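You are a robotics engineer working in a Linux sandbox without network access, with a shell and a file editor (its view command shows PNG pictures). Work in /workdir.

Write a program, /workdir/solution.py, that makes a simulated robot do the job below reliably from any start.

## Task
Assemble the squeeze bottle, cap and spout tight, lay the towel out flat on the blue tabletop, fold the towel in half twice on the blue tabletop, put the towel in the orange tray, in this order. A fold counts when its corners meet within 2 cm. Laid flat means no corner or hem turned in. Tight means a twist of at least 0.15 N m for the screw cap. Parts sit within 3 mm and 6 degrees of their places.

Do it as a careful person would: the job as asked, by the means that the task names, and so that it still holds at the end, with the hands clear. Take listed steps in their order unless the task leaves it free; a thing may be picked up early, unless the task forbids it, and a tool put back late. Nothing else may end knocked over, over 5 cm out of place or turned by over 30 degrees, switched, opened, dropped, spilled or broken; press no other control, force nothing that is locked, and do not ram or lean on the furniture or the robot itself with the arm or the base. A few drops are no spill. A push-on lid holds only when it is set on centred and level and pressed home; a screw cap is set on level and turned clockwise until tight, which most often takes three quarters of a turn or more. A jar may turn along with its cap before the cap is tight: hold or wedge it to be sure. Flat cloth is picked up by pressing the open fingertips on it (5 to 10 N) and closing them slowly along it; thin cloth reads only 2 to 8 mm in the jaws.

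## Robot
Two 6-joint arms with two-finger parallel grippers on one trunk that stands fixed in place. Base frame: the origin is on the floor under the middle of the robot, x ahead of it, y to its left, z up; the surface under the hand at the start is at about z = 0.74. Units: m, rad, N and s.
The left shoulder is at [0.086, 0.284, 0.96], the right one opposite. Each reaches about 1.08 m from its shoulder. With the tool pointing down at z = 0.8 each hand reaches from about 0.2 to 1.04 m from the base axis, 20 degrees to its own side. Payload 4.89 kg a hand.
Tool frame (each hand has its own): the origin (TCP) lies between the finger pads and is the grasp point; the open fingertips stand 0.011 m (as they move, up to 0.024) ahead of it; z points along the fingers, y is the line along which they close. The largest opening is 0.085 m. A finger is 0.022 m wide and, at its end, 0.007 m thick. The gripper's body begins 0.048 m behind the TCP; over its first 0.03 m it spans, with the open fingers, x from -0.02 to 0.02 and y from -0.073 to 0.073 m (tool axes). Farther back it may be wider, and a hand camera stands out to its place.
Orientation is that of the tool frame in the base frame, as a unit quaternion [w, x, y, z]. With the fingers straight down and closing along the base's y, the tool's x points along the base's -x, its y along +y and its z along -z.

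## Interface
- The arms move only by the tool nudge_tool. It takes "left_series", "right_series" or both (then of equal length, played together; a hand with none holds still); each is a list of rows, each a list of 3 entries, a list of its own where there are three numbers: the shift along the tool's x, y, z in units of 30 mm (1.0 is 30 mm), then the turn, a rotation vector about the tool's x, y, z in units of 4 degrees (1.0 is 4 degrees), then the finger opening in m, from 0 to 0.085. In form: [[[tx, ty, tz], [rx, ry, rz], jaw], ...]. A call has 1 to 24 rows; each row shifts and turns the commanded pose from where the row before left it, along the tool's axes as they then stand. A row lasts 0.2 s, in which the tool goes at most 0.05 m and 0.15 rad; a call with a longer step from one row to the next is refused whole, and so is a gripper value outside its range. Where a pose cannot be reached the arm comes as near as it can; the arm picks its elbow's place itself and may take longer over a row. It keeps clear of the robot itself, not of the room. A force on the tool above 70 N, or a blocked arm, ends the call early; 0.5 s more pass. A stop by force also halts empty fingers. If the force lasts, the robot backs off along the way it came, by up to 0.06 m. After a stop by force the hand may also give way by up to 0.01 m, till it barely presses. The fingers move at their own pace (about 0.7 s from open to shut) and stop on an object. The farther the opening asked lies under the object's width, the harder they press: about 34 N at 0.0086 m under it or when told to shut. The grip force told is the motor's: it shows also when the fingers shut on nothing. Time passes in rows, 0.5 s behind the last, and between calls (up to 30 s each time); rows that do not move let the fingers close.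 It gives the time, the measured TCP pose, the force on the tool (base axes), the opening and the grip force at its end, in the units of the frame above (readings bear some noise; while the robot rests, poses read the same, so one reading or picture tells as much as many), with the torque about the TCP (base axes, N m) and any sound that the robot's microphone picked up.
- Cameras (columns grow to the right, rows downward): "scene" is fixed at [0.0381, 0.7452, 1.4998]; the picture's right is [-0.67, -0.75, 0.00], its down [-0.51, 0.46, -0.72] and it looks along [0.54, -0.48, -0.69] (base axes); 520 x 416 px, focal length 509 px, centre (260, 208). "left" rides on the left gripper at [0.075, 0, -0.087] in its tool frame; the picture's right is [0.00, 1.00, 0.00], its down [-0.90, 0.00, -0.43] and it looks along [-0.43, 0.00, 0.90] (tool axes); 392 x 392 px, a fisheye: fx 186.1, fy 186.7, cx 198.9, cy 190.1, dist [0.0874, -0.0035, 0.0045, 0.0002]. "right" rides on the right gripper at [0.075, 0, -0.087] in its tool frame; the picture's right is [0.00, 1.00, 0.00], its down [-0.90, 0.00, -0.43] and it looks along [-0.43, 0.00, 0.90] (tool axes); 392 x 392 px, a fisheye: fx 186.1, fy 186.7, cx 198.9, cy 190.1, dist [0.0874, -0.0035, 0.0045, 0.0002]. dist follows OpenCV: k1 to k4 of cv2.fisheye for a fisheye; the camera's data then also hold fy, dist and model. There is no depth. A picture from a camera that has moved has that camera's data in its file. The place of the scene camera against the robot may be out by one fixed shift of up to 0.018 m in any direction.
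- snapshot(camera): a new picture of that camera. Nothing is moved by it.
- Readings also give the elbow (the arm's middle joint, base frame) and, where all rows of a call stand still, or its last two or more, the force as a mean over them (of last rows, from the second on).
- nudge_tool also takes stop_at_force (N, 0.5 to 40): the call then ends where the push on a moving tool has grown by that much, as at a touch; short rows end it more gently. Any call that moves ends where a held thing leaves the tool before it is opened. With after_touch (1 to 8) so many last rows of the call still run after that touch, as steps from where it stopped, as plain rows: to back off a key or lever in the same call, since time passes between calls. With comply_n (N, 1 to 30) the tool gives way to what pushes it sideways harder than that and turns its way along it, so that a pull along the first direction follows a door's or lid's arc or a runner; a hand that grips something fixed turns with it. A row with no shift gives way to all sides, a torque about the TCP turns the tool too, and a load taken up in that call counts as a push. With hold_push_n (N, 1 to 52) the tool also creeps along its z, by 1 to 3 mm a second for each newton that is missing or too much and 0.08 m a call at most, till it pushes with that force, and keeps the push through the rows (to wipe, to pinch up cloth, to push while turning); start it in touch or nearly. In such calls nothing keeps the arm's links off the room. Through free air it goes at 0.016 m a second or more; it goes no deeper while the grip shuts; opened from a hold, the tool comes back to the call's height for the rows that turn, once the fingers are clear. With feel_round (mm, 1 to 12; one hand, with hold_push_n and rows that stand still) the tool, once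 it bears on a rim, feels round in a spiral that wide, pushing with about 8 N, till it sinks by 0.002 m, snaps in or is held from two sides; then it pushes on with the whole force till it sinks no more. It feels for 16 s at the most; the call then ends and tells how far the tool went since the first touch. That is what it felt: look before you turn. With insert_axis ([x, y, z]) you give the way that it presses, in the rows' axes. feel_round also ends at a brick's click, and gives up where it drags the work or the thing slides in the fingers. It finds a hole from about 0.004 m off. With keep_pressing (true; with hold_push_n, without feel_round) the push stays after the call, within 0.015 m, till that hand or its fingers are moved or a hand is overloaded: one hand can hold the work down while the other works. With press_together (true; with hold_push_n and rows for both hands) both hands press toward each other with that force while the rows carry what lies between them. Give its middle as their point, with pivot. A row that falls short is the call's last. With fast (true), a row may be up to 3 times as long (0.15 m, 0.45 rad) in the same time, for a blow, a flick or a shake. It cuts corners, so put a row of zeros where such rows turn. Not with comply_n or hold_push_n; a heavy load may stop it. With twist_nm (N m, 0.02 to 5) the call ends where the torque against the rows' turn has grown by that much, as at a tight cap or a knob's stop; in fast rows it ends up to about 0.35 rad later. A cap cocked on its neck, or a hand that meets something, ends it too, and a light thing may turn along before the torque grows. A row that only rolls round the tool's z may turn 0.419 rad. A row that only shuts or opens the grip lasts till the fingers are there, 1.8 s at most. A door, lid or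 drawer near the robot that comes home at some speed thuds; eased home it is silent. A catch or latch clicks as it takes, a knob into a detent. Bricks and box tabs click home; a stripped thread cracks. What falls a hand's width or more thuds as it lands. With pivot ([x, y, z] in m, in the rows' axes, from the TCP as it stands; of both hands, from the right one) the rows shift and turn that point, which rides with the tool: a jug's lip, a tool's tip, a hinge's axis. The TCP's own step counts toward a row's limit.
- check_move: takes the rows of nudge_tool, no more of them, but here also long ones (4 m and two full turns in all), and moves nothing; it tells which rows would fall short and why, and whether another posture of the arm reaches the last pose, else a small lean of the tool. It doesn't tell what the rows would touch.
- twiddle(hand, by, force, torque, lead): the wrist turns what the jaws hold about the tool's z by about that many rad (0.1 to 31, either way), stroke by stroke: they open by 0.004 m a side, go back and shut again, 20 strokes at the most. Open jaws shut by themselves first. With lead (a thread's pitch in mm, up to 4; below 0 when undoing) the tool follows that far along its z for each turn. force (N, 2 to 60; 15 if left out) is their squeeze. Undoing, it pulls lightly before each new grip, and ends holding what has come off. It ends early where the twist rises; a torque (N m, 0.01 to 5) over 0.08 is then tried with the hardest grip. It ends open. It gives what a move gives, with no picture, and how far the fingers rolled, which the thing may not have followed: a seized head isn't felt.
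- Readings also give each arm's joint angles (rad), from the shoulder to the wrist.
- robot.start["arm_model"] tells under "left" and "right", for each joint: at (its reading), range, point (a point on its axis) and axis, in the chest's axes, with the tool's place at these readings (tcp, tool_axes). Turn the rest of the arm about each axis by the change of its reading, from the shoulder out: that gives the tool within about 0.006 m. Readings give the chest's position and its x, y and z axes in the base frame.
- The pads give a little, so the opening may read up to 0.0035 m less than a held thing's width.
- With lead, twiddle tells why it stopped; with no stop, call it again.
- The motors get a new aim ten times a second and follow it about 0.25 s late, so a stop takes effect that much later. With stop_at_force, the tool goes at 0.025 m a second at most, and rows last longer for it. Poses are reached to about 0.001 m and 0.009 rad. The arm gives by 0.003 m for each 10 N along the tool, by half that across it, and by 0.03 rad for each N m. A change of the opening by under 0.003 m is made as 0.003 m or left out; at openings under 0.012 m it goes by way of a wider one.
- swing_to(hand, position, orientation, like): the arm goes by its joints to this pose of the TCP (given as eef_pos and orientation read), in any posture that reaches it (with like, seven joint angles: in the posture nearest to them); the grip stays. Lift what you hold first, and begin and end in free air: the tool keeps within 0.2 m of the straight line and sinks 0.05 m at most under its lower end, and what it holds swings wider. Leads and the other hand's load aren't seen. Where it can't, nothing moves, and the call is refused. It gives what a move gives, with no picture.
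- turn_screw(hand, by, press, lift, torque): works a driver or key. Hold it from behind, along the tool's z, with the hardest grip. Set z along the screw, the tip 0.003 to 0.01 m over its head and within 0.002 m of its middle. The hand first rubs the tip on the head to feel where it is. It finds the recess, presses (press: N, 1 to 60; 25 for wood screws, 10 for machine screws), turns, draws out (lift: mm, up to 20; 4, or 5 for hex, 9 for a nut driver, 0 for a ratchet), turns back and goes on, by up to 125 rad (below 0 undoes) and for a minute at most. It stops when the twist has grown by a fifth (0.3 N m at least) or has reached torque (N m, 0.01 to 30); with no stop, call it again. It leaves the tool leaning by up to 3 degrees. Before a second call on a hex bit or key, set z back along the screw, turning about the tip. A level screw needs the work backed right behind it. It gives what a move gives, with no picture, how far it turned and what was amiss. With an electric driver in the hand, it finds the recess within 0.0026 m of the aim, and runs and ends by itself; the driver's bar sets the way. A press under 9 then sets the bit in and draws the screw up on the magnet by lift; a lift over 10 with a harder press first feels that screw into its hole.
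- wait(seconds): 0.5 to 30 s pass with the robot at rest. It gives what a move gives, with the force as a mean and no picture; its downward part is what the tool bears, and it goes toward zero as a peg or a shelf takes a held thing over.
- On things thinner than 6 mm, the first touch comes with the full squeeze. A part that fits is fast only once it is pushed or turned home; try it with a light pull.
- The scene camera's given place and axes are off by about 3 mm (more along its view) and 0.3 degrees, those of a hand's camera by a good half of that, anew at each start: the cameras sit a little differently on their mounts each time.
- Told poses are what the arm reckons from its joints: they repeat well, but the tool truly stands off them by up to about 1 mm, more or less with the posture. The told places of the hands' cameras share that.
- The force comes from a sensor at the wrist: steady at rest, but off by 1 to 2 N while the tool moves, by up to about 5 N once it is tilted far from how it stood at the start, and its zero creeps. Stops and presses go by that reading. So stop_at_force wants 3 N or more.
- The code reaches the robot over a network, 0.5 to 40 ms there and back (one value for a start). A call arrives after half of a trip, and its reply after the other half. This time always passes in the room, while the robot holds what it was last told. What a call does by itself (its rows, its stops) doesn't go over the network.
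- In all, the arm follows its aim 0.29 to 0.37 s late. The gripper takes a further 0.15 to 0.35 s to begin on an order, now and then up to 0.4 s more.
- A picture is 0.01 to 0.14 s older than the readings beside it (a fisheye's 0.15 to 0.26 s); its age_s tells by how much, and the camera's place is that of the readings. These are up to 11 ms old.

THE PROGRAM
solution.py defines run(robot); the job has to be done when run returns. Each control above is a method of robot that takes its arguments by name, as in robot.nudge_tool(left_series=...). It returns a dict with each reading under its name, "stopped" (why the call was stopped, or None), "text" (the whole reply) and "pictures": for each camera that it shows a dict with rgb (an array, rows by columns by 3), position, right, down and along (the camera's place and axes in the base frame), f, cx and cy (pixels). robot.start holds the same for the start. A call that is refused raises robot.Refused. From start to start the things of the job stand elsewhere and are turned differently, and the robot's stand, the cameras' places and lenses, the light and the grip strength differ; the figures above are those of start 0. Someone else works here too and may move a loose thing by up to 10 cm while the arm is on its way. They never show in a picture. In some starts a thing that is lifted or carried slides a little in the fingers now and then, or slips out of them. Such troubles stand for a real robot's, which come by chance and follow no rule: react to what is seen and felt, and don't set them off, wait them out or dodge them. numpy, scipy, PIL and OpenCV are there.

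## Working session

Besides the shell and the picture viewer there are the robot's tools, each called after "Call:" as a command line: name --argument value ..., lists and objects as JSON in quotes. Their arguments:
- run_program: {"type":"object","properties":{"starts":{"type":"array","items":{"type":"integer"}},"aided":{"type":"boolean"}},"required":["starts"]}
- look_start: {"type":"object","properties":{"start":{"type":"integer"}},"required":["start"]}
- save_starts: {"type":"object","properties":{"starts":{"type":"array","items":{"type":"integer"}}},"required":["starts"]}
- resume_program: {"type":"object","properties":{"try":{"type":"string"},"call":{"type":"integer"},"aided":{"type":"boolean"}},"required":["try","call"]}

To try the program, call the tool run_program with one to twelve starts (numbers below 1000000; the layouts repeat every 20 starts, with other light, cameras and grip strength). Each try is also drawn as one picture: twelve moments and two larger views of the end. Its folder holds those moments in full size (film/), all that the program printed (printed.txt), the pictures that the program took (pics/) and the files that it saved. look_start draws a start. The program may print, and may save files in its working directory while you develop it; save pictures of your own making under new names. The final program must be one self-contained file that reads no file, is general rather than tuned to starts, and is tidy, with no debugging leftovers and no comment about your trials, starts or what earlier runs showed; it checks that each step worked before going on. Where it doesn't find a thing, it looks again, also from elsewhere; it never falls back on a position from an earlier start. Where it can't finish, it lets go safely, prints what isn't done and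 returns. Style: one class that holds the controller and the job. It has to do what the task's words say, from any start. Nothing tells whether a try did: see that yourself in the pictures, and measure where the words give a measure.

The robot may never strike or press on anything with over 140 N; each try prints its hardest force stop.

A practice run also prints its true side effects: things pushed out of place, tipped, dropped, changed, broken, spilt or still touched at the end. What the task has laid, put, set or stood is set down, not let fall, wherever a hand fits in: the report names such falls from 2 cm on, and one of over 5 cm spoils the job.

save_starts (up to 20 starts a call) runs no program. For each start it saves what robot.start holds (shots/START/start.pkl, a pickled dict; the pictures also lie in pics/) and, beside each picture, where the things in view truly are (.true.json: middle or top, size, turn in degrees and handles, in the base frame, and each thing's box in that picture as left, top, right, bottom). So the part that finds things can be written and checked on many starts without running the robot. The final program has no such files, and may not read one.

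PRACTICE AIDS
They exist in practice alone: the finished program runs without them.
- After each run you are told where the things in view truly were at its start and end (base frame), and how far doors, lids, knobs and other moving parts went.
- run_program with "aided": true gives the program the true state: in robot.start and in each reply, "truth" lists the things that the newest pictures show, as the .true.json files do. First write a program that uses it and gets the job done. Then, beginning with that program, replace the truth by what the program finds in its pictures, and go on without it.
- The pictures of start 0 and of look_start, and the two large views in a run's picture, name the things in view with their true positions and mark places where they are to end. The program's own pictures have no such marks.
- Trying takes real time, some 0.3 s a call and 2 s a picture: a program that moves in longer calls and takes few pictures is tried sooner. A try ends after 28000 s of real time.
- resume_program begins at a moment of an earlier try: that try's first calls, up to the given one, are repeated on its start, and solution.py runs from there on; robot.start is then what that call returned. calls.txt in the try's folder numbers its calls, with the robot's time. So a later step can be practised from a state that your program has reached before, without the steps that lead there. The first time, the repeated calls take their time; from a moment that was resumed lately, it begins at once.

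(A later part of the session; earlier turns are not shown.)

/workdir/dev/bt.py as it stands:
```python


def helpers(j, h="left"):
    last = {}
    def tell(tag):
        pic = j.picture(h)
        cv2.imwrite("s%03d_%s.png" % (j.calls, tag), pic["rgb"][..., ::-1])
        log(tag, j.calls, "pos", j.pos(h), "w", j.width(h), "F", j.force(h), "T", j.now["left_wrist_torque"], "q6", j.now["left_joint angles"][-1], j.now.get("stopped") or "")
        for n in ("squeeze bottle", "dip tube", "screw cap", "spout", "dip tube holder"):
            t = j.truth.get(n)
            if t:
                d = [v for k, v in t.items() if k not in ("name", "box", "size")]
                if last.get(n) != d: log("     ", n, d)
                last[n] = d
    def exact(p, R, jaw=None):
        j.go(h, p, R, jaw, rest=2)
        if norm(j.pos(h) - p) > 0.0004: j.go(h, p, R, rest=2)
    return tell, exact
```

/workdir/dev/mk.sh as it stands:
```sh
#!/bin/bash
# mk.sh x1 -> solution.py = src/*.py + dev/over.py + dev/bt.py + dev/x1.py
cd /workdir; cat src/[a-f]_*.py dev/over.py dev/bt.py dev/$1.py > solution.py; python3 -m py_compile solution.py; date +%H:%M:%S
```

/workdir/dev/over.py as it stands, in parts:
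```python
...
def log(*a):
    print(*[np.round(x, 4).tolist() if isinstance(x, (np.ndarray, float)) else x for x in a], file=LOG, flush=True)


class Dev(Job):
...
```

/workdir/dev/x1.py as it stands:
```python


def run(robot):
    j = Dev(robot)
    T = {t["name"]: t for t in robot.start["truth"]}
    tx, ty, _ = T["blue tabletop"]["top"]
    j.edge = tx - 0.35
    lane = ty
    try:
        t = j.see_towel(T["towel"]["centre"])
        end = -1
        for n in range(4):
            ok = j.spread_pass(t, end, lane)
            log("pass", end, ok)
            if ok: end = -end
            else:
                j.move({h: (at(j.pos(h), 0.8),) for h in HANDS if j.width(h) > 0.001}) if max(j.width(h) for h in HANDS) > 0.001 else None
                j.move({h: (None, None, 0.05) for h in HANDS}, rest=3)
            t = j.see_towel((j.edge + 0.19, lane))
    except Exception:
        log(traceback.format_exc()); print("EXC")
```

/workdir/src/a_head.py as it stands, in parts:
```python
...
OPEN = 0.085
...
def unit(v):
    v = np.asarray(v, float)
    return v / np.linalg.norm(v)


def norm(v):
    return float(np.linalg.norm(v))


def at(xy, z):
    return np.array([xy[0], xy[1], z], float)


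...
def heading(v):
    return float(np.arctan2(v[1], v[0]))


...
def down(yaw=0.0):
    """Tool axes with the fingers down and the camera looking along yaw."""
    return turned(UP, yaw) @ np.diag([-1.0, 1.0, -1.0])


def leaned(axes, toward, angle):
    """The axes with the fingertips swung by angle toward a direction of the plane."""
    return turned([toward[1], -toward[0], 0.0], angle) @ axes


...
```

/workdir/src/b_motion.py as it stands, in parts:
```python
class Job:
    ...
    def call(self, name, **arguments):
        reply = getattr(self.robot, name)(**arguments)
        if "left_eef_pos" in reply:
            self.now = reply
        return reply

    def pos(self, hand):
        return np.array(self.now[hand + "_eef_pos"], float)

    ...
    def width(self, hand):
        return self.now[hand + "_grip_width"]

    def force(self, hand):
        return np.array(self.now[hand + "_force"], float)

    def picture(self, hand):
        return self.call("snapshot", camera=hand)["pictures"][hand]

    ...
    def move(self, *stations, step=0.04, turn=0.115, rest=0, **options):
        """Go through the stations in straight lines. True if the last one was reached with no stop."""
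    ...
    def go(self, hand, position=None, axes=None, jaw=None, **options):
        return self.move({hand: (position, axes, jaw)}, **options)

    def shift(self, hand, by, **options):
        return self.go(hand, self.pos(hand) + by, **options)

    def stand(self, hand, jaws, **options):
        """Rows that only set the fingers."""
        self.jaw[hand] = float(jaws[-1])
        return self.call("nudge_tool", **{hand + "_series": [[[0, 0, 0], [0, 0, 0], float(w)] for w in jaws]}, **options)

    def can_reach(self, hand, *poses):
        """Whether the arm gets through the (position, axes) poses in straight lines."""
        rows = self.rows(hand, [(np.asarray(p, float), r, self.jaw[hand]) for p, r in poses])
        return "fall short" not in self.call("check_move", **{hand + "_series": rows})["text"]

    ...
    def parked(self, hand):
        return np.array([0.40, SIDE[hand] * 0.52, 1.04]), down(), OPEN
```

```bash
cd /workdir; cut -c1-250 runs/014_start4/log.txt; grep -h -o "\['.*" runs/014_start4/trace.txt | sort | uniq -c | cut -c1-260
```

```text
begin 1 pos [0.3815, 0.2017, 0.8748] w 0.0319 F [1.5, 0.4, 19.2] T [-0.13, -0.01, 0.03] q6 -1.984 
      squeeze bottle [[0.381, 0.201, 0.804], -122.0, 0, [0.74, 0.868]]
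      dip tube [[0.381, 0.201, 0.81], -119.0, 0, [0.75, 0.87]]
      screw cap [[0.381, 0.201, 0.87], -50.0, 0, [0.857, 0.882]]
      spout [[0.657, 0.347, 0.806], -114.0, 0, [0.781, 0.831]]
      dip tube holder [[0.673, 0.373, 0.765], -114.0, 0, [0.74, 0.79]]
grip0 8 pos [0.3816, 0.2004, 0.8854] w 0.0328 F [-2.4, -0.1, 18.2] T [-0.05, 0.15, 0.02] q6 2.417 
      squeeze bottle [[0.38, 0.201, 0.804], -122.0, 1, [0.74, 0.868]]
      dip tube [[0.381, 0.202, 0.81], -119.0, 1, [0.75, 0.87]]
      screw cap [[0.381, 0.201, 0.87], -50.0, 1, [0.857, 0.882]]
turn0 10 pos [0.3816, 0.2009, 0.884] w 0.0328 F [-2.3, 1.0, 20.6] T [0.01, 0.09, 0.05] q6 0.744 
      squeeze bottle [[0.382, 0.202, 0.804], -123.0, 0, [0.74, 0.868]]
      dip tube [[0.382, 0.202, 0.81], -120.0, 0, [0.75, 0.87]]
      screw cap [[0.382, 0.201, 0.869], -147.0, 0, [0.856, 0.882]]
turn0 12 pos [0.3823, 0.2003, 0.8825] w 0.0325 F [-0.5, 1.8, 17.9] T [-0.08, 0.02, 0.04] q6 -0.929 
      squeeze bottle [[0.382, 0.201, 0.804], -124.0, 1, [0.739, 0.868]]
      dip tube [[0.383, 0.201, 0.81], -121.0, 1, [0.75, 0.87]]
      screw cap [[0.383, 0.2, 0.868], 117.0, 1, [0.855, 0.881]]
turn0 14 pos [0.3829, 0.2004, 0.8812] w 0.0325 F [0.3, 0.7, 20.7] T [0.02, 0.13, 0.04] q6 -2.613 
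      squeeze bottle [[0.382, 0.201, 0.804], -125.0, 0, [0.74, 0.868]]
      dip tube [[0.382, 0.201, 0.81], -122.0, 0, [0.75, 0.87]]
      screw cap [[0.382, 0.2, 0.867], 20.0, 0, [0.855, 0.88]]
grip1 21 pos [0.3817, 0.2016, 0.8834] w 0.0328 F [-1.6, 0.7, 17.6] T [-0.06, 0.02, 0.01] q6 2.585 
      screw cap [[0.383, 0.201, 0.867], 20.0, 0, [0.855, 0.88]]
turn1 23 pos [0.3816, 0.2016, 0.8745] w 0.0319 F [-0.7, 2.3, 19.3] T [0.03, 0.28, 0.03] q6 0.913 
      squeeze bottle [[0.381, 0.201, 0.804], -134.0, 0, [0.74, 0.868]]
      dip tube [[0.381, 0.201, 0.81], -131.0, 0, [0.749, 0.87]]
      screw cap [[0.381, 0.201, 0.867], -64.0, 0, [0.854, 0.879]]
turn1 25 pos [0.3821, 0.2014, 0.8714] w 0.0319 F [1.2, 0.1, 19.0] T [-0.16, -0.06, 0.13] q6 -0.763 
      squeeze bottle [[0.382, 0.202, 0.803], -172.0, 0, [0.739, 0.867]]
      dip tube [[0.382, 0.202, 0.809], -168.0, 0, [0.749, 0.869]]
      screw cap [[0.382, 0.202, 0.866], -160.0, 0, [0.853, 0.878]]
turn1 27 pos [0.3823, 0.2008, 0.8706] w 0.0319 F [1.2, -0.7, 19.3] T [-0.12, 0.02, 0.15] q6 -2.431 
      squeeze bottle [[0.383, 0.202, 0.803], 93.0, 0, [0.739, 0.867]]
      dip tube [[0.383, 0.201, 0.809], 96.0, 0, [0.749, 0.869]]
      screw cap [[0.383, 0.202, 0.866], 105.0, 0, [0.853, 0.878]]
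grip2 34 pos [0.3817, 0.2012, 0.8805] w 0.0328 F [-2.3, 1.0, 17.1] T [-0.01, 0.08, 0.02] q6 2.353 
      squeeze bottle [[0.381, 0.202, 0.803], 92.0, 0, [0.739, 0.867]]
      dip tube [[0.381, 0.201, 0.809], 96.0, 0, [0.749, 0.869]]
      screw cap [[0.382, 0.201, 0.866], 104.0, 0, [0.853, 0.878]]
turn2 36 pos [0.3822, 0.2014, 0.8721] w 0.0325 F [2.1, 0.4, 17.2] T [0.04, 0.04, 0.1] q6 0.689 
      squeeze bottle [[0.383, 0.202, 0.803], 11.0, 0, [0.739, 0.867]]
      dip tube [[0.383, 0.202, 0.809], 14.0, 0, [0.749, 0.869]]
      screw cap [[0.383, 0.202, 0.866], 23.0, 0, [0.853, 0.878]]
turn2 38 pos [0.3825, 0.2013, 0.8709] w 0.0325 F [1.1, 1.0, 19.5] T [-0.08, 0.04, 0.14] q6 -0.984 
      squeeze bottle [[0.383, 0.201, 0.803], -83.0, 0, [0.739, 0.867]]
      dip tube [[0.383, 0.201, 0.809], -80.0, 0, [0.749, 0.869]]
      screw cap [[0.383, 0.201, 0.866], -71.0, 0, [0.853, 0.878]]
turn2 40 pos [0.3826, 0.2014, 0.8703] w 0.0325 F [-0.4, -0.4, 20.4] T [-0.07, 0.1, 0.15] q6 -2.662 
      squeeze bottle [[0.382, 0.201, 0.803], -179.0, 0, [0.739, 0.867]]
      dip tube [[0.383, 0.201, 0.809], -175.0, 0, [0.748, 0.869]]
      screw cap [[0.382, 0.201, 0.866], -166.0, 0, [0.853, 0.878]]
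grip3 47 pos [0.3817, 0.2012, 0.8774] w 0.0328 F [0.2, 1.8, 14.5] T [-0.01, -0.03, 0.02] q6 2.536 
      dip tube [[0.382, 0.201, 0.809], -175.0, 0, [0.749, 0.869]]
turn3 49 pos [0.3822, 0.2011, 0.8704] w 0.0319 F [0.4, 0.1, 22.2] T [-0.17, 0.22, 0.14] q6 0.862 
      squeeze bottle [[0.382, 0.201, 0.803], 100.0, 0, [0.739, 0.867]]
      dip tube [[0.382, 0.201, 0.808], 103.0, 0, [0.748, 0.868]]
      screw cap [[0.382, 0.201, 0.866], 112.0, 0, [0.853, 0.878]]
turn3 51 pos [0.3822, 0.2009, 0.8704] w 0.0319 F [0.6, -0.1, 22.7] T [-0.04, 0.18, 0.13] q6 -0.812 
      squeeze bottle [[0.382, 0.202, 0.803], 4.0, 0, [0.739, 0.867]]
      dip tube [[0.382, 0.201, 0.808], 7.0, 0, [0.748, 0.869]]
      screw cap [[0.382, 0.202, 0.866], 16.0, 0, [0.853, 0.878]]
turn3 53 pos [0.3825, 0.2007, 0.8704] w 0.0319 F [-0.2, 0.4, 21.7] T [-0.12, 0.12, 0.16] q6 -2.484 
      squeeze bottle [[0.383, 0.201, 0.803], -92.0, 0, [0.739, 0.867]]
      dip tube [[0.383, 0.201, 0.808], -88.0, 0, [0.748, 0.868]]
      screw cap [[0.383, 0.201, 0.866], -80.0, 0, [0.853, 0.878]]
grip4 60 pos [0.3818, 0.2012, 0.8772] w 0.0328 F [1.2, 1.2, 11.9] T [-0.03, -0.04, 0.05] q6 2.307 
      squeeze bottle [[0.382, 0.201, 0.803], -93.0, 0, [0.739, 0.867]]
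      dip tube [[0.382, 0.201, 0.809], -89.0, 0, [0.749, 0.869]]
      screw cap [[0.382, 0.201, 0.866], -81.0, 0, [0.853, 0.878]]
turn4 62 pos [0.3819, 0.2007, 0.8695] w 0.0328 F [0.6, 0.5, 21.4] T [0.03, 0.11, 0.1] q6 0.637 
      squeeze bottle [[0.382, 0.201, 0.803], 178.0, 0, [0.739, 0.867]]
      dip tube [[0.382, 0.201, 0.808], -178.0, 0, [0.748, 0.868]]
      screw cap [[0.382, 0.201, 0.866], -169.0, 0, [0.853, 0.878]]
turn4 64 pos [0.3828, 0.2007, 0.8695] w 0.0328 F [-0.7, -0.8, 21.5] T [-0.1, 0.01, 0.19] q6 -1.038 
      squeeze bottle [[0.383, 0.201, 0.803], 82.0, 0, [0.739, 0.867]]
      dip tube [[0.383, 0.201, 0.808], 87.0, 0, [0.748, 0.868]]
      screw cap [[0.383, 0.201, 0.866], 95.0, 0, [0.853, 0.878]]
turn4 66 pos [0.3825, 0.2005, 0.8694] w 0.0328 F [1.7, -0.1, 19.2] T [-0.11, -0.05, 0.11] q6 -2.712 
      squeeze bottle [[0.383, 0.2, 0.803], -13.0, 0, [0.739, 0.867]]
      dip tube [[0.383, 0.2, 0.808], -9.0, 0, [0.748, 0.868]]
      screw cap [[0.383, 0.201, 0.866], -1.0, 0, [0.853, 0.878]]
more 68 pos [0.3823, 0.2007, 0.8694] w 0.0328 F [1.2, 0.3, 19.2] T [-0.06, 0.02, 0.05] q6 -2.786 
      squeeze bottle [[0.383, 0.201, 0.803], -18.0, 0, [0.739, 0.867]]
      dip tube [[0.383, 0.201, 0.808], -13.0, 0, [0.748, 0.868]]
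      screw cap [[0.382, 0.201, 0.866], -5.0, 0, [0.853, 0.878]]
more 70 pos [0.3826, 0.2007, 0.8691] w 0.0328 F [0.2, 1.0, 27.4] T [-0.04, 0.04, 0.05] q6 -2.857 
      squeeze bottle [[0.383, 0.201, 0.803], -21.0, 0, [0.739, 0.867]]
      dip tube [[0.383, 0.201, 0.808], -17.0, 0, [0.748, 0.868]]
      screw cap [[0.383, 0.201, 0.865], -9.0, 0, [0.853, 0.878]]
more 72 pos [0.3829, 0.2005, 0.8685] w 0.0328 F [-0.9, 1.7, 37.4] T [-0.05, 0.22, 0.03] q6 -2.929 
      squeeze bottle [[0.383, 0.201, 0.803], -25.0, 0, [0.739, 0.867]]
      dip tube [[0.383, 0.201, 0.808], -20.0, 0, [0.748, 0.868]]
      screw cap [[0.383, 0.201, 0.865], -12.0, 0, [0.853, 0.878]]
more 74 pos [0.3838, 0.2008, 0.8679] w 0.0328 F [0.4, 1.9, 40.7] T [-0.15, 0.0, 0.02] q6 -3.0 
      squeeze bottle [[0.384, 0.201, 0.803], -28.0, 0, [0.739, 0.867]]
      dip tube [[0.384, 0.201, 0.808], -23.0, 0, [0.748, 0.868]]
      screw cap [[0.384, 0.201, 0.865], -16.0, 0, [0.853, 0.878]]
```

```bash
cd /workdir
cat > dev/x5.py <<'EOF'


def run(robot):
    j = Dev(robot)
    T = {t["name"]: t for t in robot.start["truth"]}
    h = "left"
    tell, exact = helpers(j)
    C = lambda n: np.array(j.truth[n]["centre"])
    try:
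        j.truth.update(T)
        tx, ty, _ = T["blue tabletop"]["top"]
        j.edge = tx - 0.35
        R = down()
        j.move({"right": j.parked("right"), h: (np.array([tx - 0.1, ty + 0.33, 1.08]), R)})
        tell("survey")
        cands = [np.array([j.edge + 0.06, ty + y]) for y in (0.33, 0.36, 0.39, 0.42, 0.45)]
        W = max(cands, key=lambda w: min(norm(w - C("screw cap")[:2]), 0.1) - 0.01 * w[1])
        b = C("squeeze bottle")
        j.go(h, at(b, 0.96), R, 0.05)
        tell("overbottle")
        b = C("squeeze bottle")
        exact(at(b, 0.874), R)
        j.stand(h, [0.03, 0.0, 0.0])
        tell("neck")
        j.move({h: (at(b, 0.95),)}, {h: (at(W, 0.95),)}, {h: (at(W, 0.885),)}, step=0.025, rest=1)
        j.go(h, at(W, 0.868), step=0.003, stop_at_force=3)
        tell("set")
        j.stand(h, [0.05, 0.05])
        j.go(h, at(W, 1.0))
        # right hand
        d = unit(W - [0.06, -0.42])
        RR = leaned(down(heading(d)), d, np.radians(60))
        grip = at(W, 0.80) - 0.008 * RR[:, 2]
        pre = grip - at(d, 0) * 0.08
        log("reach", j.can_reach("right", (pre + [0, 0, 0.15], RR), (pre, RR), (grip, RR)))
        j.move({"right": (pre + [0, 0, 0.15], RR, OPEN)}, {"right": (pre,)}, rest=1)
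        j.go("right", grip, step=0.015, rest=2)
        j.stand("right", [0.07, 0.05, 0.05])
        log("right", j.pos("right"), j.width("right"), j.force("right"), j.now["right_finger_force"], j.now["right_joint angles"])
        cv2.imwrite("right.png", j.picture("right")["rgb"][..., ::-1])
        tell("held")
        j.go(h, at(C("dip tube"), 0.97), R, 0.045)
        tell("overtube")
        tube = C("dip tube")
        exact(at(tube, 0.885), R)
        j.stand(h, [0.03, 0.02, 0.02])
        j.go(h, at(tube, 1.03), step=0.02)
        exact(at(C("squeeze bottle"), 1.02), R)
        tell("tubeover")
        b = C("squeeze bottle")
        j.go(h, at(b, 0.91), step=0.012, rest=1)
        j.go(h, at(b, 0.88), step=0.003, stop_at_force=4)
        j.stand(h, [0.04, 0.04])
        j.go(h, at(b, 0.95), R, 0.06)
        tell("tubefree")
        j.move({h: (at(C("screw cap"), 0.95), R)}, {h: (at(C("screw cap"), 0.84), R)})
        tell("overcap")
        cap = C("screw cap")
        exact(at(cap, 0.773), R)
        j.stand(h, [0.04, 0.0, 0.0])
        j.move({h: (at(cap, 0.95), R)}, {h: (at(b, 0.95), R)})
        exact(at(b, 0.91), R)
        tell("capover")
        j.go(h, at(b, 0.87), step=0.002, stop_at_force=4)
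        tell("captouch")
        j.call("nudge_tool", left_series=[[[0, 0, 0], [0, 0, 2.0], 0.0]] * 8, hold_push_n=6, twist_nm=0.3)
        tell("first")
        for k in range(3):
            r = j.call("twiddle", hand=h, by=18, force=15, torque=0.25, lead=3)
            log([l for l in r["text"].split("\n") if not l.startswith(("left_", "right_", "time", "chest", "truth"))], r["right_wrist_torque"], r["right_force"], list(r.keys()))
            tell("twiddle")
            if C("screw cap")[2] < 0.8675: break
        j.jaw[h] = 0.05
        j.shift(h, [0, 0, 0.06], jaw=0.05)
        Rs = down(np.radians(j.truth["spout"]["yaw"] + 90))
        j.go(h, at(C("spout"), 0.95), Rs, 0.03)
        tell("overspout")
        yaw = np.radians(j.truth["spout"]["yaw"])
        s = C("spout")[:2] - 0.0 * np.array([np.cos(yaw), np.sin(yaw)])
        j.go(h, at(s, 0.91), Rs, OPEN)
        tell("overspout")
    except Exception:
        log(traceback.format_exc()); print("EXC")
EOF
dev/mk.sh x5
```

```text
05:25:53
```

Call:
run_program --starts '[0,4,8]' --aided true

```text
start 0: the program ran to its end; ended at 71 s after 54 calls; force stops 3, the hardest at 119 N; side effects: wu bottle is still touched; pressed on wash table with the arm or base; picture: runs/015_start0/film.png
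truly, at the start (base frame, m): squeeze bottle middle [0.739, 0.541, 0.804], turned -37.0 degrees; dip tube middle [0.734, 0.434, 0.806], turned -59.0 degrees; screw cap middle [0.469, 0.439, 0.752], turned -122.0 degrees; spout middle [0.759, 0.385, 0.806], turned -59.0 degrees; towel middle [0.65, 0.091, 0.76], its own corners [[0.599, 0.023, 0.741], [0.655, -0.021, 0.743], [0.639, 0.209, 0.741], [0.576, 0.231, 0.741]], 28% lying open; blue tabletop top [0.72, 0.05, 0.74], turned 90.0 degrees; tray top [0.61, -0.315, 0.744], turned -90.0 degrees; dip tube holder middle [0.747, 0.413, 0.765], turned -59.0 degrees
truly, at the end (base frame, m): squeeze bottle middle [0.346, 0.492, 1.044], turned -4.0 degrees; dip tube middle [0.364, 0.485, 1.052], turned -128.0 degrees; screw cap middle [0.469, 0.439, 0.752], turned -122.0 degrees; spout middle [0.759, 0.385, 0.806], turned -59.0 degrees; towel middle [0.65, 0.091, 0.76], its own corners [[0.599, 0.023, 0.741], [0.655, -0.021, 0.743], [0.639, 0.209, 0.741], [0.576, 0.231, 0.741]], 28% lying open; blue tabletop top [0.72, 0.05, 0.74], turned 90.0 degrees; dip tube holder middle [0.747, 0.413, 0.765], turned -59.0 degrees; squeeze bottle leaflet middle [0.947, 0.279, 0.873], turned -86.0 degrees; lens tissues carton middle [0.84, 0.64, 0.757], turned -93.0 degrees; wash powder carton middle [0.98, 0.65, 0.82], turned -96.0 degrees

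start 4: the program ran to its end; ended at 136 s after 54 calls; force stops 0; side effects: wu bottle is still touched; picture: runs/015_start4/film.png
truly, at the start (base frame, m): squeeze bottle middle [0.379, 0.202, 0.804], turned -117.0 degrees; dip tube middle [0.682, 0.395, 0.806], turned -114.0 degrees; screw cap middle [0.503, 0.467, 0.752], turned -27.0 degrees; spout middle [0.657, 0.347, 0.806], turned -114.0 degrees; towel middle [0.626, 0.058, 0.757], its own corners [[0.571, -0.016, 0.741], [0.641, -0.055, 0.749], [0.626, 0.189, 0.741], [0.561, 0.201, 0.741]], 26% lying open; blue tabletop top [0.67, 0.05, 0.74], turned 90.0 degrees; tray top [0.56, -0.315, 0.744], turned -90.0 degrees; dip tube holder middle [0.673, 0.373, 0.765], turned -114.0 degrees; lens tissues carton middle [0.79, 0.64, 0.757], turned -93.0 degrees; squeeze bottle leaflet middle [0.871, 0.215, 0.873], turned -88.0 degrees; wash powder carton middle [0.93, 0.65, 0.82], turned -96.0 degrees
truly, at the end (base frame, m): squeeze bottle middle [0.38, 0.379, 0.804], turned -114.0 degrees; screw cap middle [0.38, 0.379, 0.867], turned -37.0 degrees; spout middle [0.657, 0.347, 0.806], turned -114.0 degrees; towel middle [0.626, 0.058, 0.757], its own corners [[0.571, -0.016, 0.741], [0.641, -0.055, 0.749], [0.626, 0.189, 0.741], [0.561, 0.201, 0.741]], 26% lying open; blue tabletop top [0.67, 0.05, 0.74], turned 90.0 degrees; tray top [0.56, -0.315, 0.744], turned -90.0 degrees; dip tube holder middle [0.673, 0.373, 0.765], turned -114.0 degrees; squeeze bottle leaflet middle [0.871, 0.215, 0.873], turned -88.0 degrees; lens tissues carton middle [0.79, 0.64, 0.757], turned -93.0 degrees; wash powder carton middle [0.93, 0.65, 0.82], turned -96.0 degrees

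start 8: the program ran to its end; ended at 137 s after 54 calls; force stops 0; side effects: wu bottle is still touched; picture: runs/015_start8/film.png
truly, at the start (base frame, m): squeeze bottle middle [0.769, 0.507, 0.804], turned -169.0 degrees; dip tube middle [0.853, 0.354, 0.806], turned -82.0 degrees; screw cap middle [0.878, 0.471, 0.752], turned 98.0 degrees; spout middle [0.856, 0.299, 0.806], turned -82.0 degrees; towel middle [0.715, 0.13, 0.758], its own corners [[0.654, 0.076, 0.741], [0.708, 0.01, 0.742], [0.744, 0.239, 0.741], [0.645, 0.209, 0.741]], 27% lying open; blue tabletop top [0.77, 0.05, 0.74], turned 90.0 degrees; tray top [0.66, -0.315, 0.744], turned -90.0 degrees; orange tray middle [0.66, -0.315, 0.757], turned -90.0 degrees
truly, at the end (base frame, m): squeeze bottle middle [0.48, 0.38, 0.804], turned -170.0 degrees; screw cap middle [0.48, 0.38, 0.867], turned 47.0 degrees; spout middle [0.856, 0.299, 0.806], turned -82.0 degrees; towel middle [0.715, 0.13, 0.758], its own corners [[0.654, 0.076, 0.741], [0.708, 0.01, 0.742], [0.744, 0.239, 0.741], [0.645, 0.209, 0.741]], 27% lying open; blue tabletop top [0.77, 0.05, 0.74], turned 90.0 degrees; dip tube holder middle [0.856, 0.33, 0.765], turned -82.0 degrees; squeeze bottle leaflet middle [1.008, 0.218, 0.873], turned -91.0 degrees; lens tissues carton middle [0.89, 0.64, 0.757], turned -93.0 degrees; wash powder carton middle [1.03, 0.65, 0.82], turned -96.0 degrees
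```

```bash
cd /workdir; cut -c1-330 runs/015_start0/log.txt; for s in 4 8; do grep -A12 -E "^first|SHORT|^reach" runs/015_start$s/log.txt | grep -v "^over\|^tube" | cut -c1-250 | tail -22; done
```

```text
survey 2 pos [0.6195, 0.3793, 1.0802] w 0.085 F [0.5, -0.1, -0.4] T [0.02, 0.06, -0.01] q6 -0.169 
      squeeze bottle [[0.739, 0.541, 0.804], -37.0, 0, [0.74, 0.868]]
      dip tube [[0.734, 0.434, 0.806], -59.0, 0, [0.746, 0.866]]
      screw cap [[0.469, 0.439, 0.752], -122.0, 0, [0.74, 0.765]]
      spout [[0.759, 0.385, 0.806], -59.0, 0, [0.781, 0.831]]
      dip tube holder [[0.747, 0.413, 0.765], -59.0, 0, [0.74, 0.79]]
overbottle 4 pos [0.7389, 0.5412, 0.959] w 0.0503 F [1.0, 0.1, -0.3] T [-0.02, 0.13, -0.01] q6 -0.374 
neck 8 pos [0.7394, 0.5408, 0.8765] w 0.0246 F [-0.3, -0.1, 5.9] T [-0.02, 0.07, 0.0] q6 -0.372 
      squeeze bottle [[0.739, 0.54, 0.804], -37.0, 0, [0.74, 0.868]]
set 11 pos [0.4294, 0.4995, 0.8765] w 0.0246 F [0.8, -0.4, -0.2] T [0.05, 0.07, 0.0] q6 -0.574 stopped in row 5 (left hand): the force on the tool changed by as much as was asked; the commanded pose now lies on the row's line, as far along as the tool got
      squeeze bottle [[0.429, 0.499, 0.804], -37.0, 0, [0.74, 0.868]]
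reach True
right [0.4275, 0.4938, 0.8031] 0.0538 [0.1, 2.3, -0.1] 10.6 [1.014, 1.279, 0.0, 0.967, 3.293, 1.415, -0.091]
held 20 pos [0.4298, 0.5, 1.0001] w 0.0503 F [1.3, 0.5, -0.2] T [-0.07, 0.18, 0.0] q6 -0.576 
overtube 22 pos [0.7344, 0.4345, 0.9693] w 0.0452 F [0.2, 0.4, -0.2] T [-0.04, 0.04, 0.0] q6 -0.222 
tubeover 29 pos [0.429, 0.4994, 1.0206] w 0.0238 F [0.8, 0.5, 0.3] T [-0.06, 0.12, -0.01] q6 -0.574 
      dip tube [[0.43, 0.5, 0.941], -59.0, 1, [0.881, 1.001]]
tubefree 34 pos [0.4293, 0.4992, 0.9498] w 0.0597 F [0.2, 0.5, -0.3] T [-0.07, 0.03, -0.02] q6 -0.572 
      dip tube [[0.429, 0.499, 0.81], -59.0, 0, [0.75, 0.87]]
  MOVE SHORT at call 35 None {'left': ([0.469, 0.439, 0.84], [0.4694, 0.4348, 0.8458])}
overcap 36 pos [0.4694, 0.4348, 0.8458] w 0.0624 F [0.3, -10.5, 14.4] T [-0.7, 0.33, 0.1] q6 -0.386 
      squeeze bottle [[0.428, 0.503, 0.804], -33.0, 1, [0.74, 0.869]]
      dip tube [[0.428, 0.503, 0.81], -54.0, 1, [0.75, 0.871]]
  MOVE SHORT at call 37 stopped in row 4 (left hand): the force on the tool passed its limit at 119 N (the readings are from after the stop); the commanded pose is now the measured one {'left': ([0.469, 0.439, 0.773], [0.5054, 0.4473, 0.8578])}
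  MOVE SHORT at call 38 stopped in row 2 (right hand): the arm was blocked (hand on the other arm); the commanded pose is now the measured one {'left': ([0.469, 0.439, 0.773], [0.4932, 0.4416, 0.8642])}
  MOVE SHORT at call 40 stopped in row 2 (right hand): the arm was blocked (hand on the other arm); the commanded pose is now the measured one {'left': ([0.429, 0.499, 0.95], [0.4938, 0.4391, 0.87])}
  MOVE SHORT at call 41 stopped in row 4 (right hand): the force on the tool passed its limit at 101 N (the readings are from after the stop) (hand on the other arm); the commanded pose is now the measured one {'left': ([0.429, 0.499, 0.91], [0.4614, 0.467, 0.892])}
  MOVE SHORT at call 42 stopped in row 4 (right hand): the force on the tool passed its limit at 82 N (the readings are from after the stop) (hand on the other arm); the commanded pose is now the measured one {'left': ([0.429, 0.499, 0.91], [0.4464, 0.4769, 0.9002])}
capover 43 pos [0.4464, 0.4769, 0.9002] w 0.0 F [4.9, -6.3, -0.5] T [0.63, 0.57, 0.56] q6 -0.283 stopped in row 4 (right hand): the force on the tool passed its limit at 82 N (the readings are from after the stop) (hand on the other arm); the commanded pose is now the measured one
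      squeeze bottle [[0.344, 0.48, 1.034], 5.0, 70, [0.974, 1.093]]
      dip tube [[0.351, 0.46, 1.028], -158.0, 60, [0.988, 1.069]]
captouch 45 pos [0.4453, 0.4776, 0.8989] w 0.0 F [4.0, -0.9, -2.0] T [0.13, 0.4, 0.16] q6 -0.298 stopped in row 4 (left hand): the force on the tool changed by as much as was asked (hand on the other arm); the commanded pose now lies on the row's line, as far along as the tool got
      squeeze bottle [[0.342, 0.48, 1.032], 6.0, 71, [0.973, 1.092]]
      dip tube [[0.349, 0.46, 1.027], -157.0, 61, [0.986, 1.068]]
first 47 pos [0.4447, 0.4778, 0.8974] w 0.0 F [3.9, 1.8, -2.1] T [-0.18, 0.44, -0.04] q6 -0.375 stopped in row 3 (left hand): the torque grew by the amount asked; the commanded pose is now the measured one
      squeeze bottle [[0.34, 0.48, 1.031], 6.0, 71, [0.971, 1.09]]
      dip tube [[0.347, 0.461, 1.025], -158.0, 61, [0.985, 1.066]]
['hardest press of base, trunk or arm so far: 544 N', 'stops so far: 6, the hardest at 119 N', 'fingers rolled: 0.0', 'strokes: 0', 'stopped: the jaws are shut, and hold nothing'] [0.18, 0.14, -0.17] [-1.7, 1.2, -0.8] ['stopped', 'text', 'time', 'left_eef_pos', 'left_orientation', 'left_force', 'left_mean force', 'left_wrist_tor
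twiddle 49 pos [0.445, 0.4769, 0.8978] w 0.0 F [2.0, 0.7, -1.3] T [-0.06, 0.28, 0.02] q6 -0.372 the jaws are shut, and hold nothing
      dip tube [[0.347, 0.46, 1.025], -158.0, 61, [0.985, 1.066]]
overspout 52 pos [0.7569, 0.3839, 0.9556] w 0.0296 F [0.3, 0.4, -0.8] T [-0.08, 0.03, 0.0] q6 0.398 
      squeeze bottle [[0.346, 0.492, 1.044], -4.0, 35, [0.971, 1.117]]
      dip tube [[0.364, 0.485, 1.052], -128.0, 26, [0.992, 1.112]]
overspout 54 pos [0.7592, 0.3858, 0.9099] w 0.085 F [0.8, 0.6, -0.1] T [-0.08, 0.1, 0.0] q6 0.396 
reach True
right [0.3774, 0.3736, 0.8037] 0.0549 [1.3, -2.7, 0.6] 9.8 [0.983, 1.056, 0.0, 1.518, 3.611, 1.393, -0.106]
held 20 pos [0.3798, 0.3796, 0.9998] w 0.0504 F [0.0, -0.1, -0.8] T [0.01, -0.02, 0.0] q6 -0.307 
      squeeze bottle [[0.381, 0.381, 0.804], -117.0, 0, [0.74, 0.868]]
      dip tube [[0.381, 0.381, 0.941], -114.0, 0, [0.881, 1.001]]
      dip tube [[0.381, 0.381, 0.81], -102.0, 0, [0.75, 0.87]]
capover 43 pos [0.3811, 0.3819, 0.9097] w 0.0328 F [-0.1, 0.4, -0.4] T [-0.04, -0.01, -0.01] q6 -0.314 
      screw cap [[0.381, 0.382, 0.893], -26.0, 1, [0.88, 0.906]]
captouch 45 pos [0.3808, 0.3807, 0.8899] w 0.0328 F [0.6, -0.4, 0.9] T [-0.04, 0.05, 0.0] q6 -0.311 stopped in row 13 (left hand): the force on the tool changed by as much as was asked; the commanded pose now lies on the row's line, as far along as t
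--
first 47 pos [0.381, 0.3812, 0.8891] w 0.0328 F [-0.5, -2.8, 6.3] T [-0.18, 0.06, 0.02] q6 -1.435 
      squeeze bottle [[0.381, 0.381, 0.804], -117.0, 0, [0.74, 0.868]]
      screw cap [[0.381, 0.381, 0.873], -90.0, 0, [0.86, 0.885]]
['fingers rolled: 11.449', 'strokes: 6', 'stopped: the twist at the wrist rose to the torque asked for'] [0.13, 0.14, 0.3] [1.9, -2.2, 0.6] ['stopped', 'text', 'time', 'left_eef_pos', 'left_orientation', 'left_force', 'left_mean force', 'left_wrist_t
twiddle 49 pos [0.3812, 0.3808, 0.8869] w 0.0487 F [-0.4, -0.3, -0.5] T [0.01, -0.05, 0.0] q6 0.407 the twist at the wrist rose to the torque asked for
      squeeze bottle [[0.38, 0.379, 0.804], -114.0, 1, [0.74, 0.868]]
      dip tube [[0.38, 0.379, 0.81], -100.0, 1, [0.75, 0.87]]
      screw cap [[0.38, 0.379, 0.867], -37.0, 1, [0.855, 0.88]]
reach True
right [0.477, 0.3742, 0.8045] 0.0535 [1.5, -1.3, 0.1] 13.4 [0.892, 1.114, 0.0, 1.361, 3.512, 1.4, -0.099]
held 20 pos [0.4802, 0.3801, 1.0] w 0.0505 F [-0.5, -0.2, -0.1] T [0.04, -0.06, 0.01] q6 -0.229 
      squeeze bottle [[0.48, 0.38, 0.804], -170.0, 0, [0.74, 0.868]]
      dip tube [[0.48, 0.38, 0.941], -83.0, 0, [0.881, 1.001]]
      dip tube [[0.48, 0.38, 0.81], -83.0, 0, [0.75, 0.87]]
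capover 43 pos [0.4802, 0.3805, 0.9095] w 0.0325 F [0.1, -0.1, 0.0] T [0.01, 0.01, 0.01] q6 -0.227 
      screw cap [[0.479, 0.381, 0.889], 98.0, 1, [0.876, 0.901]]
captouch 45 pos [0.48, 0.3801, 0.9016] w 0.0325 F [0.4, 0.6, -1.1] T [-0.1, 0.04, 0.01] q6 -0.225 stopped in row 6 (left hand): the force on the tool changed by as much as was asked; the commanded pose now lies on the row's line, as far along as the 
--
first 47 pos [0.4803, 0.3802, 0.8937] w 0.0325 F [0.2, -3.4, 5.1] T [-0.08, 0.02, 0.04] q6 -1.346 
      squeeze bottle [[0.48, 0.381, 0.804], -169.0, 1, [0.74, 0.869]]
      dip tube [[0.48, 0.381, 0.81], -84.0, 1, [0.75, 0.87]]
      screw cap [[0.48, 0.381, 0.873], 35.0, 1, [0.86, 0.886]]
['fingers rolled: 11.973', 'strokes: 6', 'stopped: the twist at the wrist rose to the torque asked for'] [0.05, 0.14, 0.27] [1.5, -0.8, 0.1] ['stopped', 'text', 'time', 'left_eef_pos', 'left_orientation', 'left_force', 'left_mean force', 'left_wrist_
twiddle 49 pos [0.4801, 0.38, 0.8905] w 0.0485 F [0.3, -0.8, 0.5] T [0.11, 0.05, 0.01] q6 -0.234 the twist at the wrist rose to the torque asked for
      squeeze bottle [[0.48, 0.38, 0.804], -170.0, 0, [0.74, 0.869]]
      dip tube [[0.48, 0.38, 0.81], -85.0, 0, [0.75, 0.87]]
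      screw cap [[0.48, 0.38, 0.867], 47.0, 0, [0.855, 0.88]]
      squeeze bottle [[0.48, 0.379, 0.804], -170.0, 0, [0.74, 0.869]]
      squeeze bottle [[0.48, 0.38, 0.804], -170.0, 0, [0.74, 0.869]]
```

```bash
cd /workdir
python3 - <<'EOF'
import pickle,glob,numpy as np
for s in range(20):
    d='runs/%s_start%d'%('004' if s<10 else '005',s)
    T={}
    for f in glob.glob(d+'/*.pkl'):
        p=pickle.load(open(f,'rb'))
        t=p['truth']
        T.update(t if isinstance(t,dict) else {x['name']:x for x in t})
    tx,ty,_=T['blue tabletop']['top']
    L=T.get('squeeze bottle leaflet')
    r=lambda n:(np.round(np.array(T[n]['centre'][:2])-[tx,ty],3).tolist())
    print(s,(tx,ty),'bot',r('squeeze bottle'),'cap',r('screw cap'),'tube',r('dip tube'),'sp',r('spout'),T['spout']['yaw'],'leaf',L and (r('squeeze bottle leaflet'),L['yaw']), 'towel', r('towel'))
print(L, [ (k,v.get('size')) for k,v in T.items()])
EOF
cat > dev/x6.py <<'EOF'


def run(robot):
    j = Dev(robot)
    h = "left"
    tell, exact = helpers(j)
    C = lambda n: np.array(j.truth[n]["centre"])
    try:
        j.jaw = {"left": 0.05, "right": 0.05}
        tell("begin")
        j.shift(h, [0, 0, 0.08], jaw=0.05)
        j.go(h, np.array([0.7, 0.33, 1.0]), down(-1.0), 0.03)
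        tell("look")
        yaw = np.radians(j.truth["spout"]["yaw"])
        Rs = down(yaw)
        s = C("spout")[:2] - 0.0085 * np.array([np.cos(yaw), np.sin(yaw)])
        j.go(h, at(s, 0.91), Rs, 0.03, rest=1)
        tell("overspout")
        j.go(h, at(s, 0.86), Rs, 0.03, rest=1)
        tell("overspout")
        j.go(h, at(s, 0.819), step=0.005, stop_at_force=4)
        tell("atspout")
        j.stand(h, [0.02, 0.0, 0.0])
        tell("grip")
        j.go(h, at(s, 0.84), step=0.004)
        j.go(h, at(s, 0.96))
        tell("up")
        R = down(0.0)
        j.go(h, at(C("screw cap"), 0.96), R)
        tell("over")
        c = C("screw cap")
        exact(at(c, 0.924), R)
        tell("near")
        j.go(h, at(c, 0.90), step=0.002, stop_at_force=4)
        tell("touch")
        for f in (6, 12, 20, 30):
            r = j.stand(h, [0.0] * 6, hold_push_n=f)
            log([l for l in r["text"].split("\n") if not l.startswith(("left_", "right_", "time", "chest", "truth"))])
            tell("push%d" % f)
        j.shift(h, [0, 0, 0.012], step=0.002, rest=2)
        tell("pull")
        j.shift(h, [0, 0, 0.004], step=0.002, rest=2)
        tell("pull")
    except Exception:
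        log(traceback.format_exc()); print("EXC")
EOF
dev/mk.sh x6; sed -n 47,50p runs/015_start8/calls.txt | cut -c1-100
```

```text
0 (0.72, 0.05) bot [0.019, 0.491] cap [-0.251, 0.389] tube [0.014, 0.384] sp [0.039, 0.335] -59.0 leaf ([0.227, 0.229], -86.0) towel [-0.07, 0.041]
1 (0.77, -0.05) bot [-0.061, 0.329] cap [-0.229, 0.372] tube [0.043, 0.24] sp [0.038, 0.185] -91.0 leaf ([0.214, 0.297], -93.0) towel [-0.11, 0.031]
2 (0.72, 0.0) bot [-0.076, 0.335] cap [-0.25, 0.34] tube [0.041, 0.293] sp [0.007, 0.251] -125.0 leaf ([0.221, 0.162], -89.0) towel [-0.104, 0.037]
3 (0.72, 0.05) bot [-0.043, 0.248] cap [0.095, 0.458] tube [-0.003, 0.405] sp [-0.032, 0.358] -117.0 leaf ([0.175, 0.167], -91.0) towel [-0.091, -0.012]
4 (0.67, 0.05) bot [-0.291, 0.152] cap [-0.167, 0.417] tube [0.012, 0.345] sp [-0.013, 0.297] -114.0 leaf ([0.201, 0.165], -88.0) towel [-0.044, 0.008]
5 (0.67, 0.05) bot [-0.097, 0.446] cap [-0.211, 0.198] tube [0.027, 0.302] sp [-0.007, 0.259] -124.0 leaf ([0.215, 0.252], -92.0) towel [-0.052, 0.05]
6 (0.72, -0.1) bot [-0.246, 0.327] cap [-0.136, 0.312] tube [0.033, 0.302] sp [0.018, 0.25] -101.0 leaf ([0.201, 0.272], -88.0) towel [-0.019, 0.062]
7 (0.67, 0.0) bot [-0.159, 0.254] cap [-0.162, 0.405] tube [-0.068, 0.369] sp [-0.062, 0.315] -80.0 leaf ([0.172, 0.21], -90.0) towel [-0.168, 0.027]
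8 (0.77, 0.05) bot [-0.001, 0.457] cap [0.108, 0.421] tube [0.083, 0.304] sp [0.086, 0.249] -82.0 leaf ([0.238, 0.168], -91.0) towel [-0.055, 0.08]
9 (0.67, 0.05) bot [0.089, 0.463] cap [-0.057, 0.234] tube [-0.016, 0.341] sp [-0.038, 0.292] -110.0 leaf ([0.207, 0.186], -100.0) towel [-0.113, 0.027]
10 (0.67, 0.1) bot [-0.158, 0.264] cap [-0.123, 0.463] tube [0.07, 0.284] sp [0.068, 0.23] -88.0 leaf ([0.229, 0.235], -88.0) towel [-0.132, -0.003]
11 (0.77, 0.1) bot [-0.207, 0.35] cap [-0.071, 0.316] tube [0.055, 0.309] sp [0.065, 0.255] -76.0 leaf ([0.233, 0.252], -94.0) towel [-0.11, 0.04]
12 (0.82, 0.0) bot [-0.13, 0.318] cap [0.004, 0.367] tube [0.051, 0.258] sp [0.064, 0.205] -72.0 leaf ([0.24, 0.18], -90.0) towel [-0.135, 0.089]
13 (0.77, -0.05) bot [-0.164, 0.346] cap [-0.053, 0.309] tube [0.036, 0.348] sp [0.02, 0.296] -103.0 leaf ([0.215, 0.233], -96.0) towel [-0.091, 0.084]
14 (0.67, 0.1) bot [-0.117, 0.413] cap [-0.17, 0.199] tube [0.04, 0.277] sp [0.037, 0.223] -89.0 leaf ([0.231, 0.203], -86.0) towel [-0.122, 0.045]
15 (0.72, 0.0) bot [-0.197, 0.213] cap [-0.157, 0.328] tube [0.046, 0.285] sp [0.027, 0.234] -106.0 leaf ([0.195, 0.169], -88.0) towel [-0.075, -0.003]
16 (0.67, 0.05) bot [-0.128, 0.428] cap [-0.149, 0.277] tube [0.035, 0.284] sp [0.023, 0.231] -99.0 leaf ([0.216, 0.205], -97.0) towel [-0.054, -0.002]
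17 (0.67, -0.1) bot [-0.266, 0.258] cap [-0.134, 0.398] tube [0.08, 0.297] sp [0.079, 0.242] -86.0 leaf ([0.237, 0.25], -91.0) towel [-0.093, 0.049]
18 (0.77, -0.05) bot [-0.157, 0.271] cap [-0.219, 0.332] tube [0.033, 0.336] sp [0.035, 0.282] -84.0 leaf ([0.203, 0.194], -89.0) towel [-0.11, 0.03]
19 (0.82, -0.1) bot [-0.281, 0.202] cap [0.096, 0.367] tube [-0.064, 0.356] sp [-0.04, 0.307] -60.0 leaf ([0.238, 0.191], -92.0) towel [-0.116, 0.041]
{'name': 'squeeze bottle leaflet', 'centre': [1.058, 0.091, 0.873], 'size': [0.42, 0.193, 0.265], 'yaw': -92.0, 'tilt': 0, 'foot_top_z': [0.74, 1.005]} [('squeeze bottle', [0.057, 0.057, 0.128]), ('dip tube', [0.024, 0.024, 0.12]), ('screw cap', [0.033, 0.033, 0.025]), ('spout', [0.03, 0.013, 0.05]), ('towel', None), ('blue tabletop', [1.38, 0.7]), ('tray', [0.219, 0.294]), ('dip tube holder', [0.084, 0.052, 0.05]), ('squeeze bottle leaflet', [0.42, 0.193, 0.265]), ('lens tissues carton', [0.12, 0.08, 0.035]), ('orange tray', [0.225, 0.3, 0.035]), ('wash powder carton', [0.125, 0.09, 0.16]), ('washed small beaker', [0.055, 0.054, 0.071])]
05:31:11
47 70.3 s snapshot
48 131.8 s twiddle
49 131.8 s snapshot
50 132.9 s nudge_tool
```

Call:
resume_program --try "015_start8" --call 48 --aided true

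```text
start 8: the program ran to its end; ended at 164 s after 34 calls; force stops 0; side effects: wu bottle is still touched; wu spout is still touched; picture: runs/016_start8/film.png
truly, at the start (base frame, m): squeeze bottle middle [0.769, 0.507, 0.804], turned -169.0 degrees; dip tube middle [0.853, 0.354, 0.806], turned -82.0 degrees; screw cap middle [0.878, 0.471, 0.752], turned 98.0 degrees; spout middle [0.856, 0.299, 0.806], turned -82.0 degrees; towel middle [0.715, 0.13, 0.758], its own corners [[0.654, 0.076, 0.741], [0.708, 0.01, 0.742], [0.744, 0.239, 0.741], [0.645, 0.209, 0.741]], 27% lying open; blue tabletop top [0.77, 0.05, 0.74], turned 90.0 degrees; tray top [0.66, -0.315, 0.744], turned -90.0 degrees; orange tray middle [0.66, -0.315, 0.757], turned -90.0 degrees
truly, at the end (base frame, m): squeeze bottle middle [0.48, 0.38, 0.807], turned -170.0 degrees; screw cap middle [0.48, 0.38, 0.87], turned 46.0 degrees; spout middle [0.489, 0.379, 0.898], turned -2.0 degrees; towel middle [0.715, 0.13, 0.758], its own corners [[0.654, 0.076, 0.741], [0.708, 0.01, 0.742], [0.744, 0.239, 0.741], [0.645, 0.209, 0.741]], 27% lying open; blue tabletop top [0.77, 0.05, 0.74], turned 90.0 degrees; tray top [0.66, -0.315, 0.744], turned -90.0 degrees; dip tube holder middle [0.856, 0.33, 0.765], turned -82.0 degrees
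```

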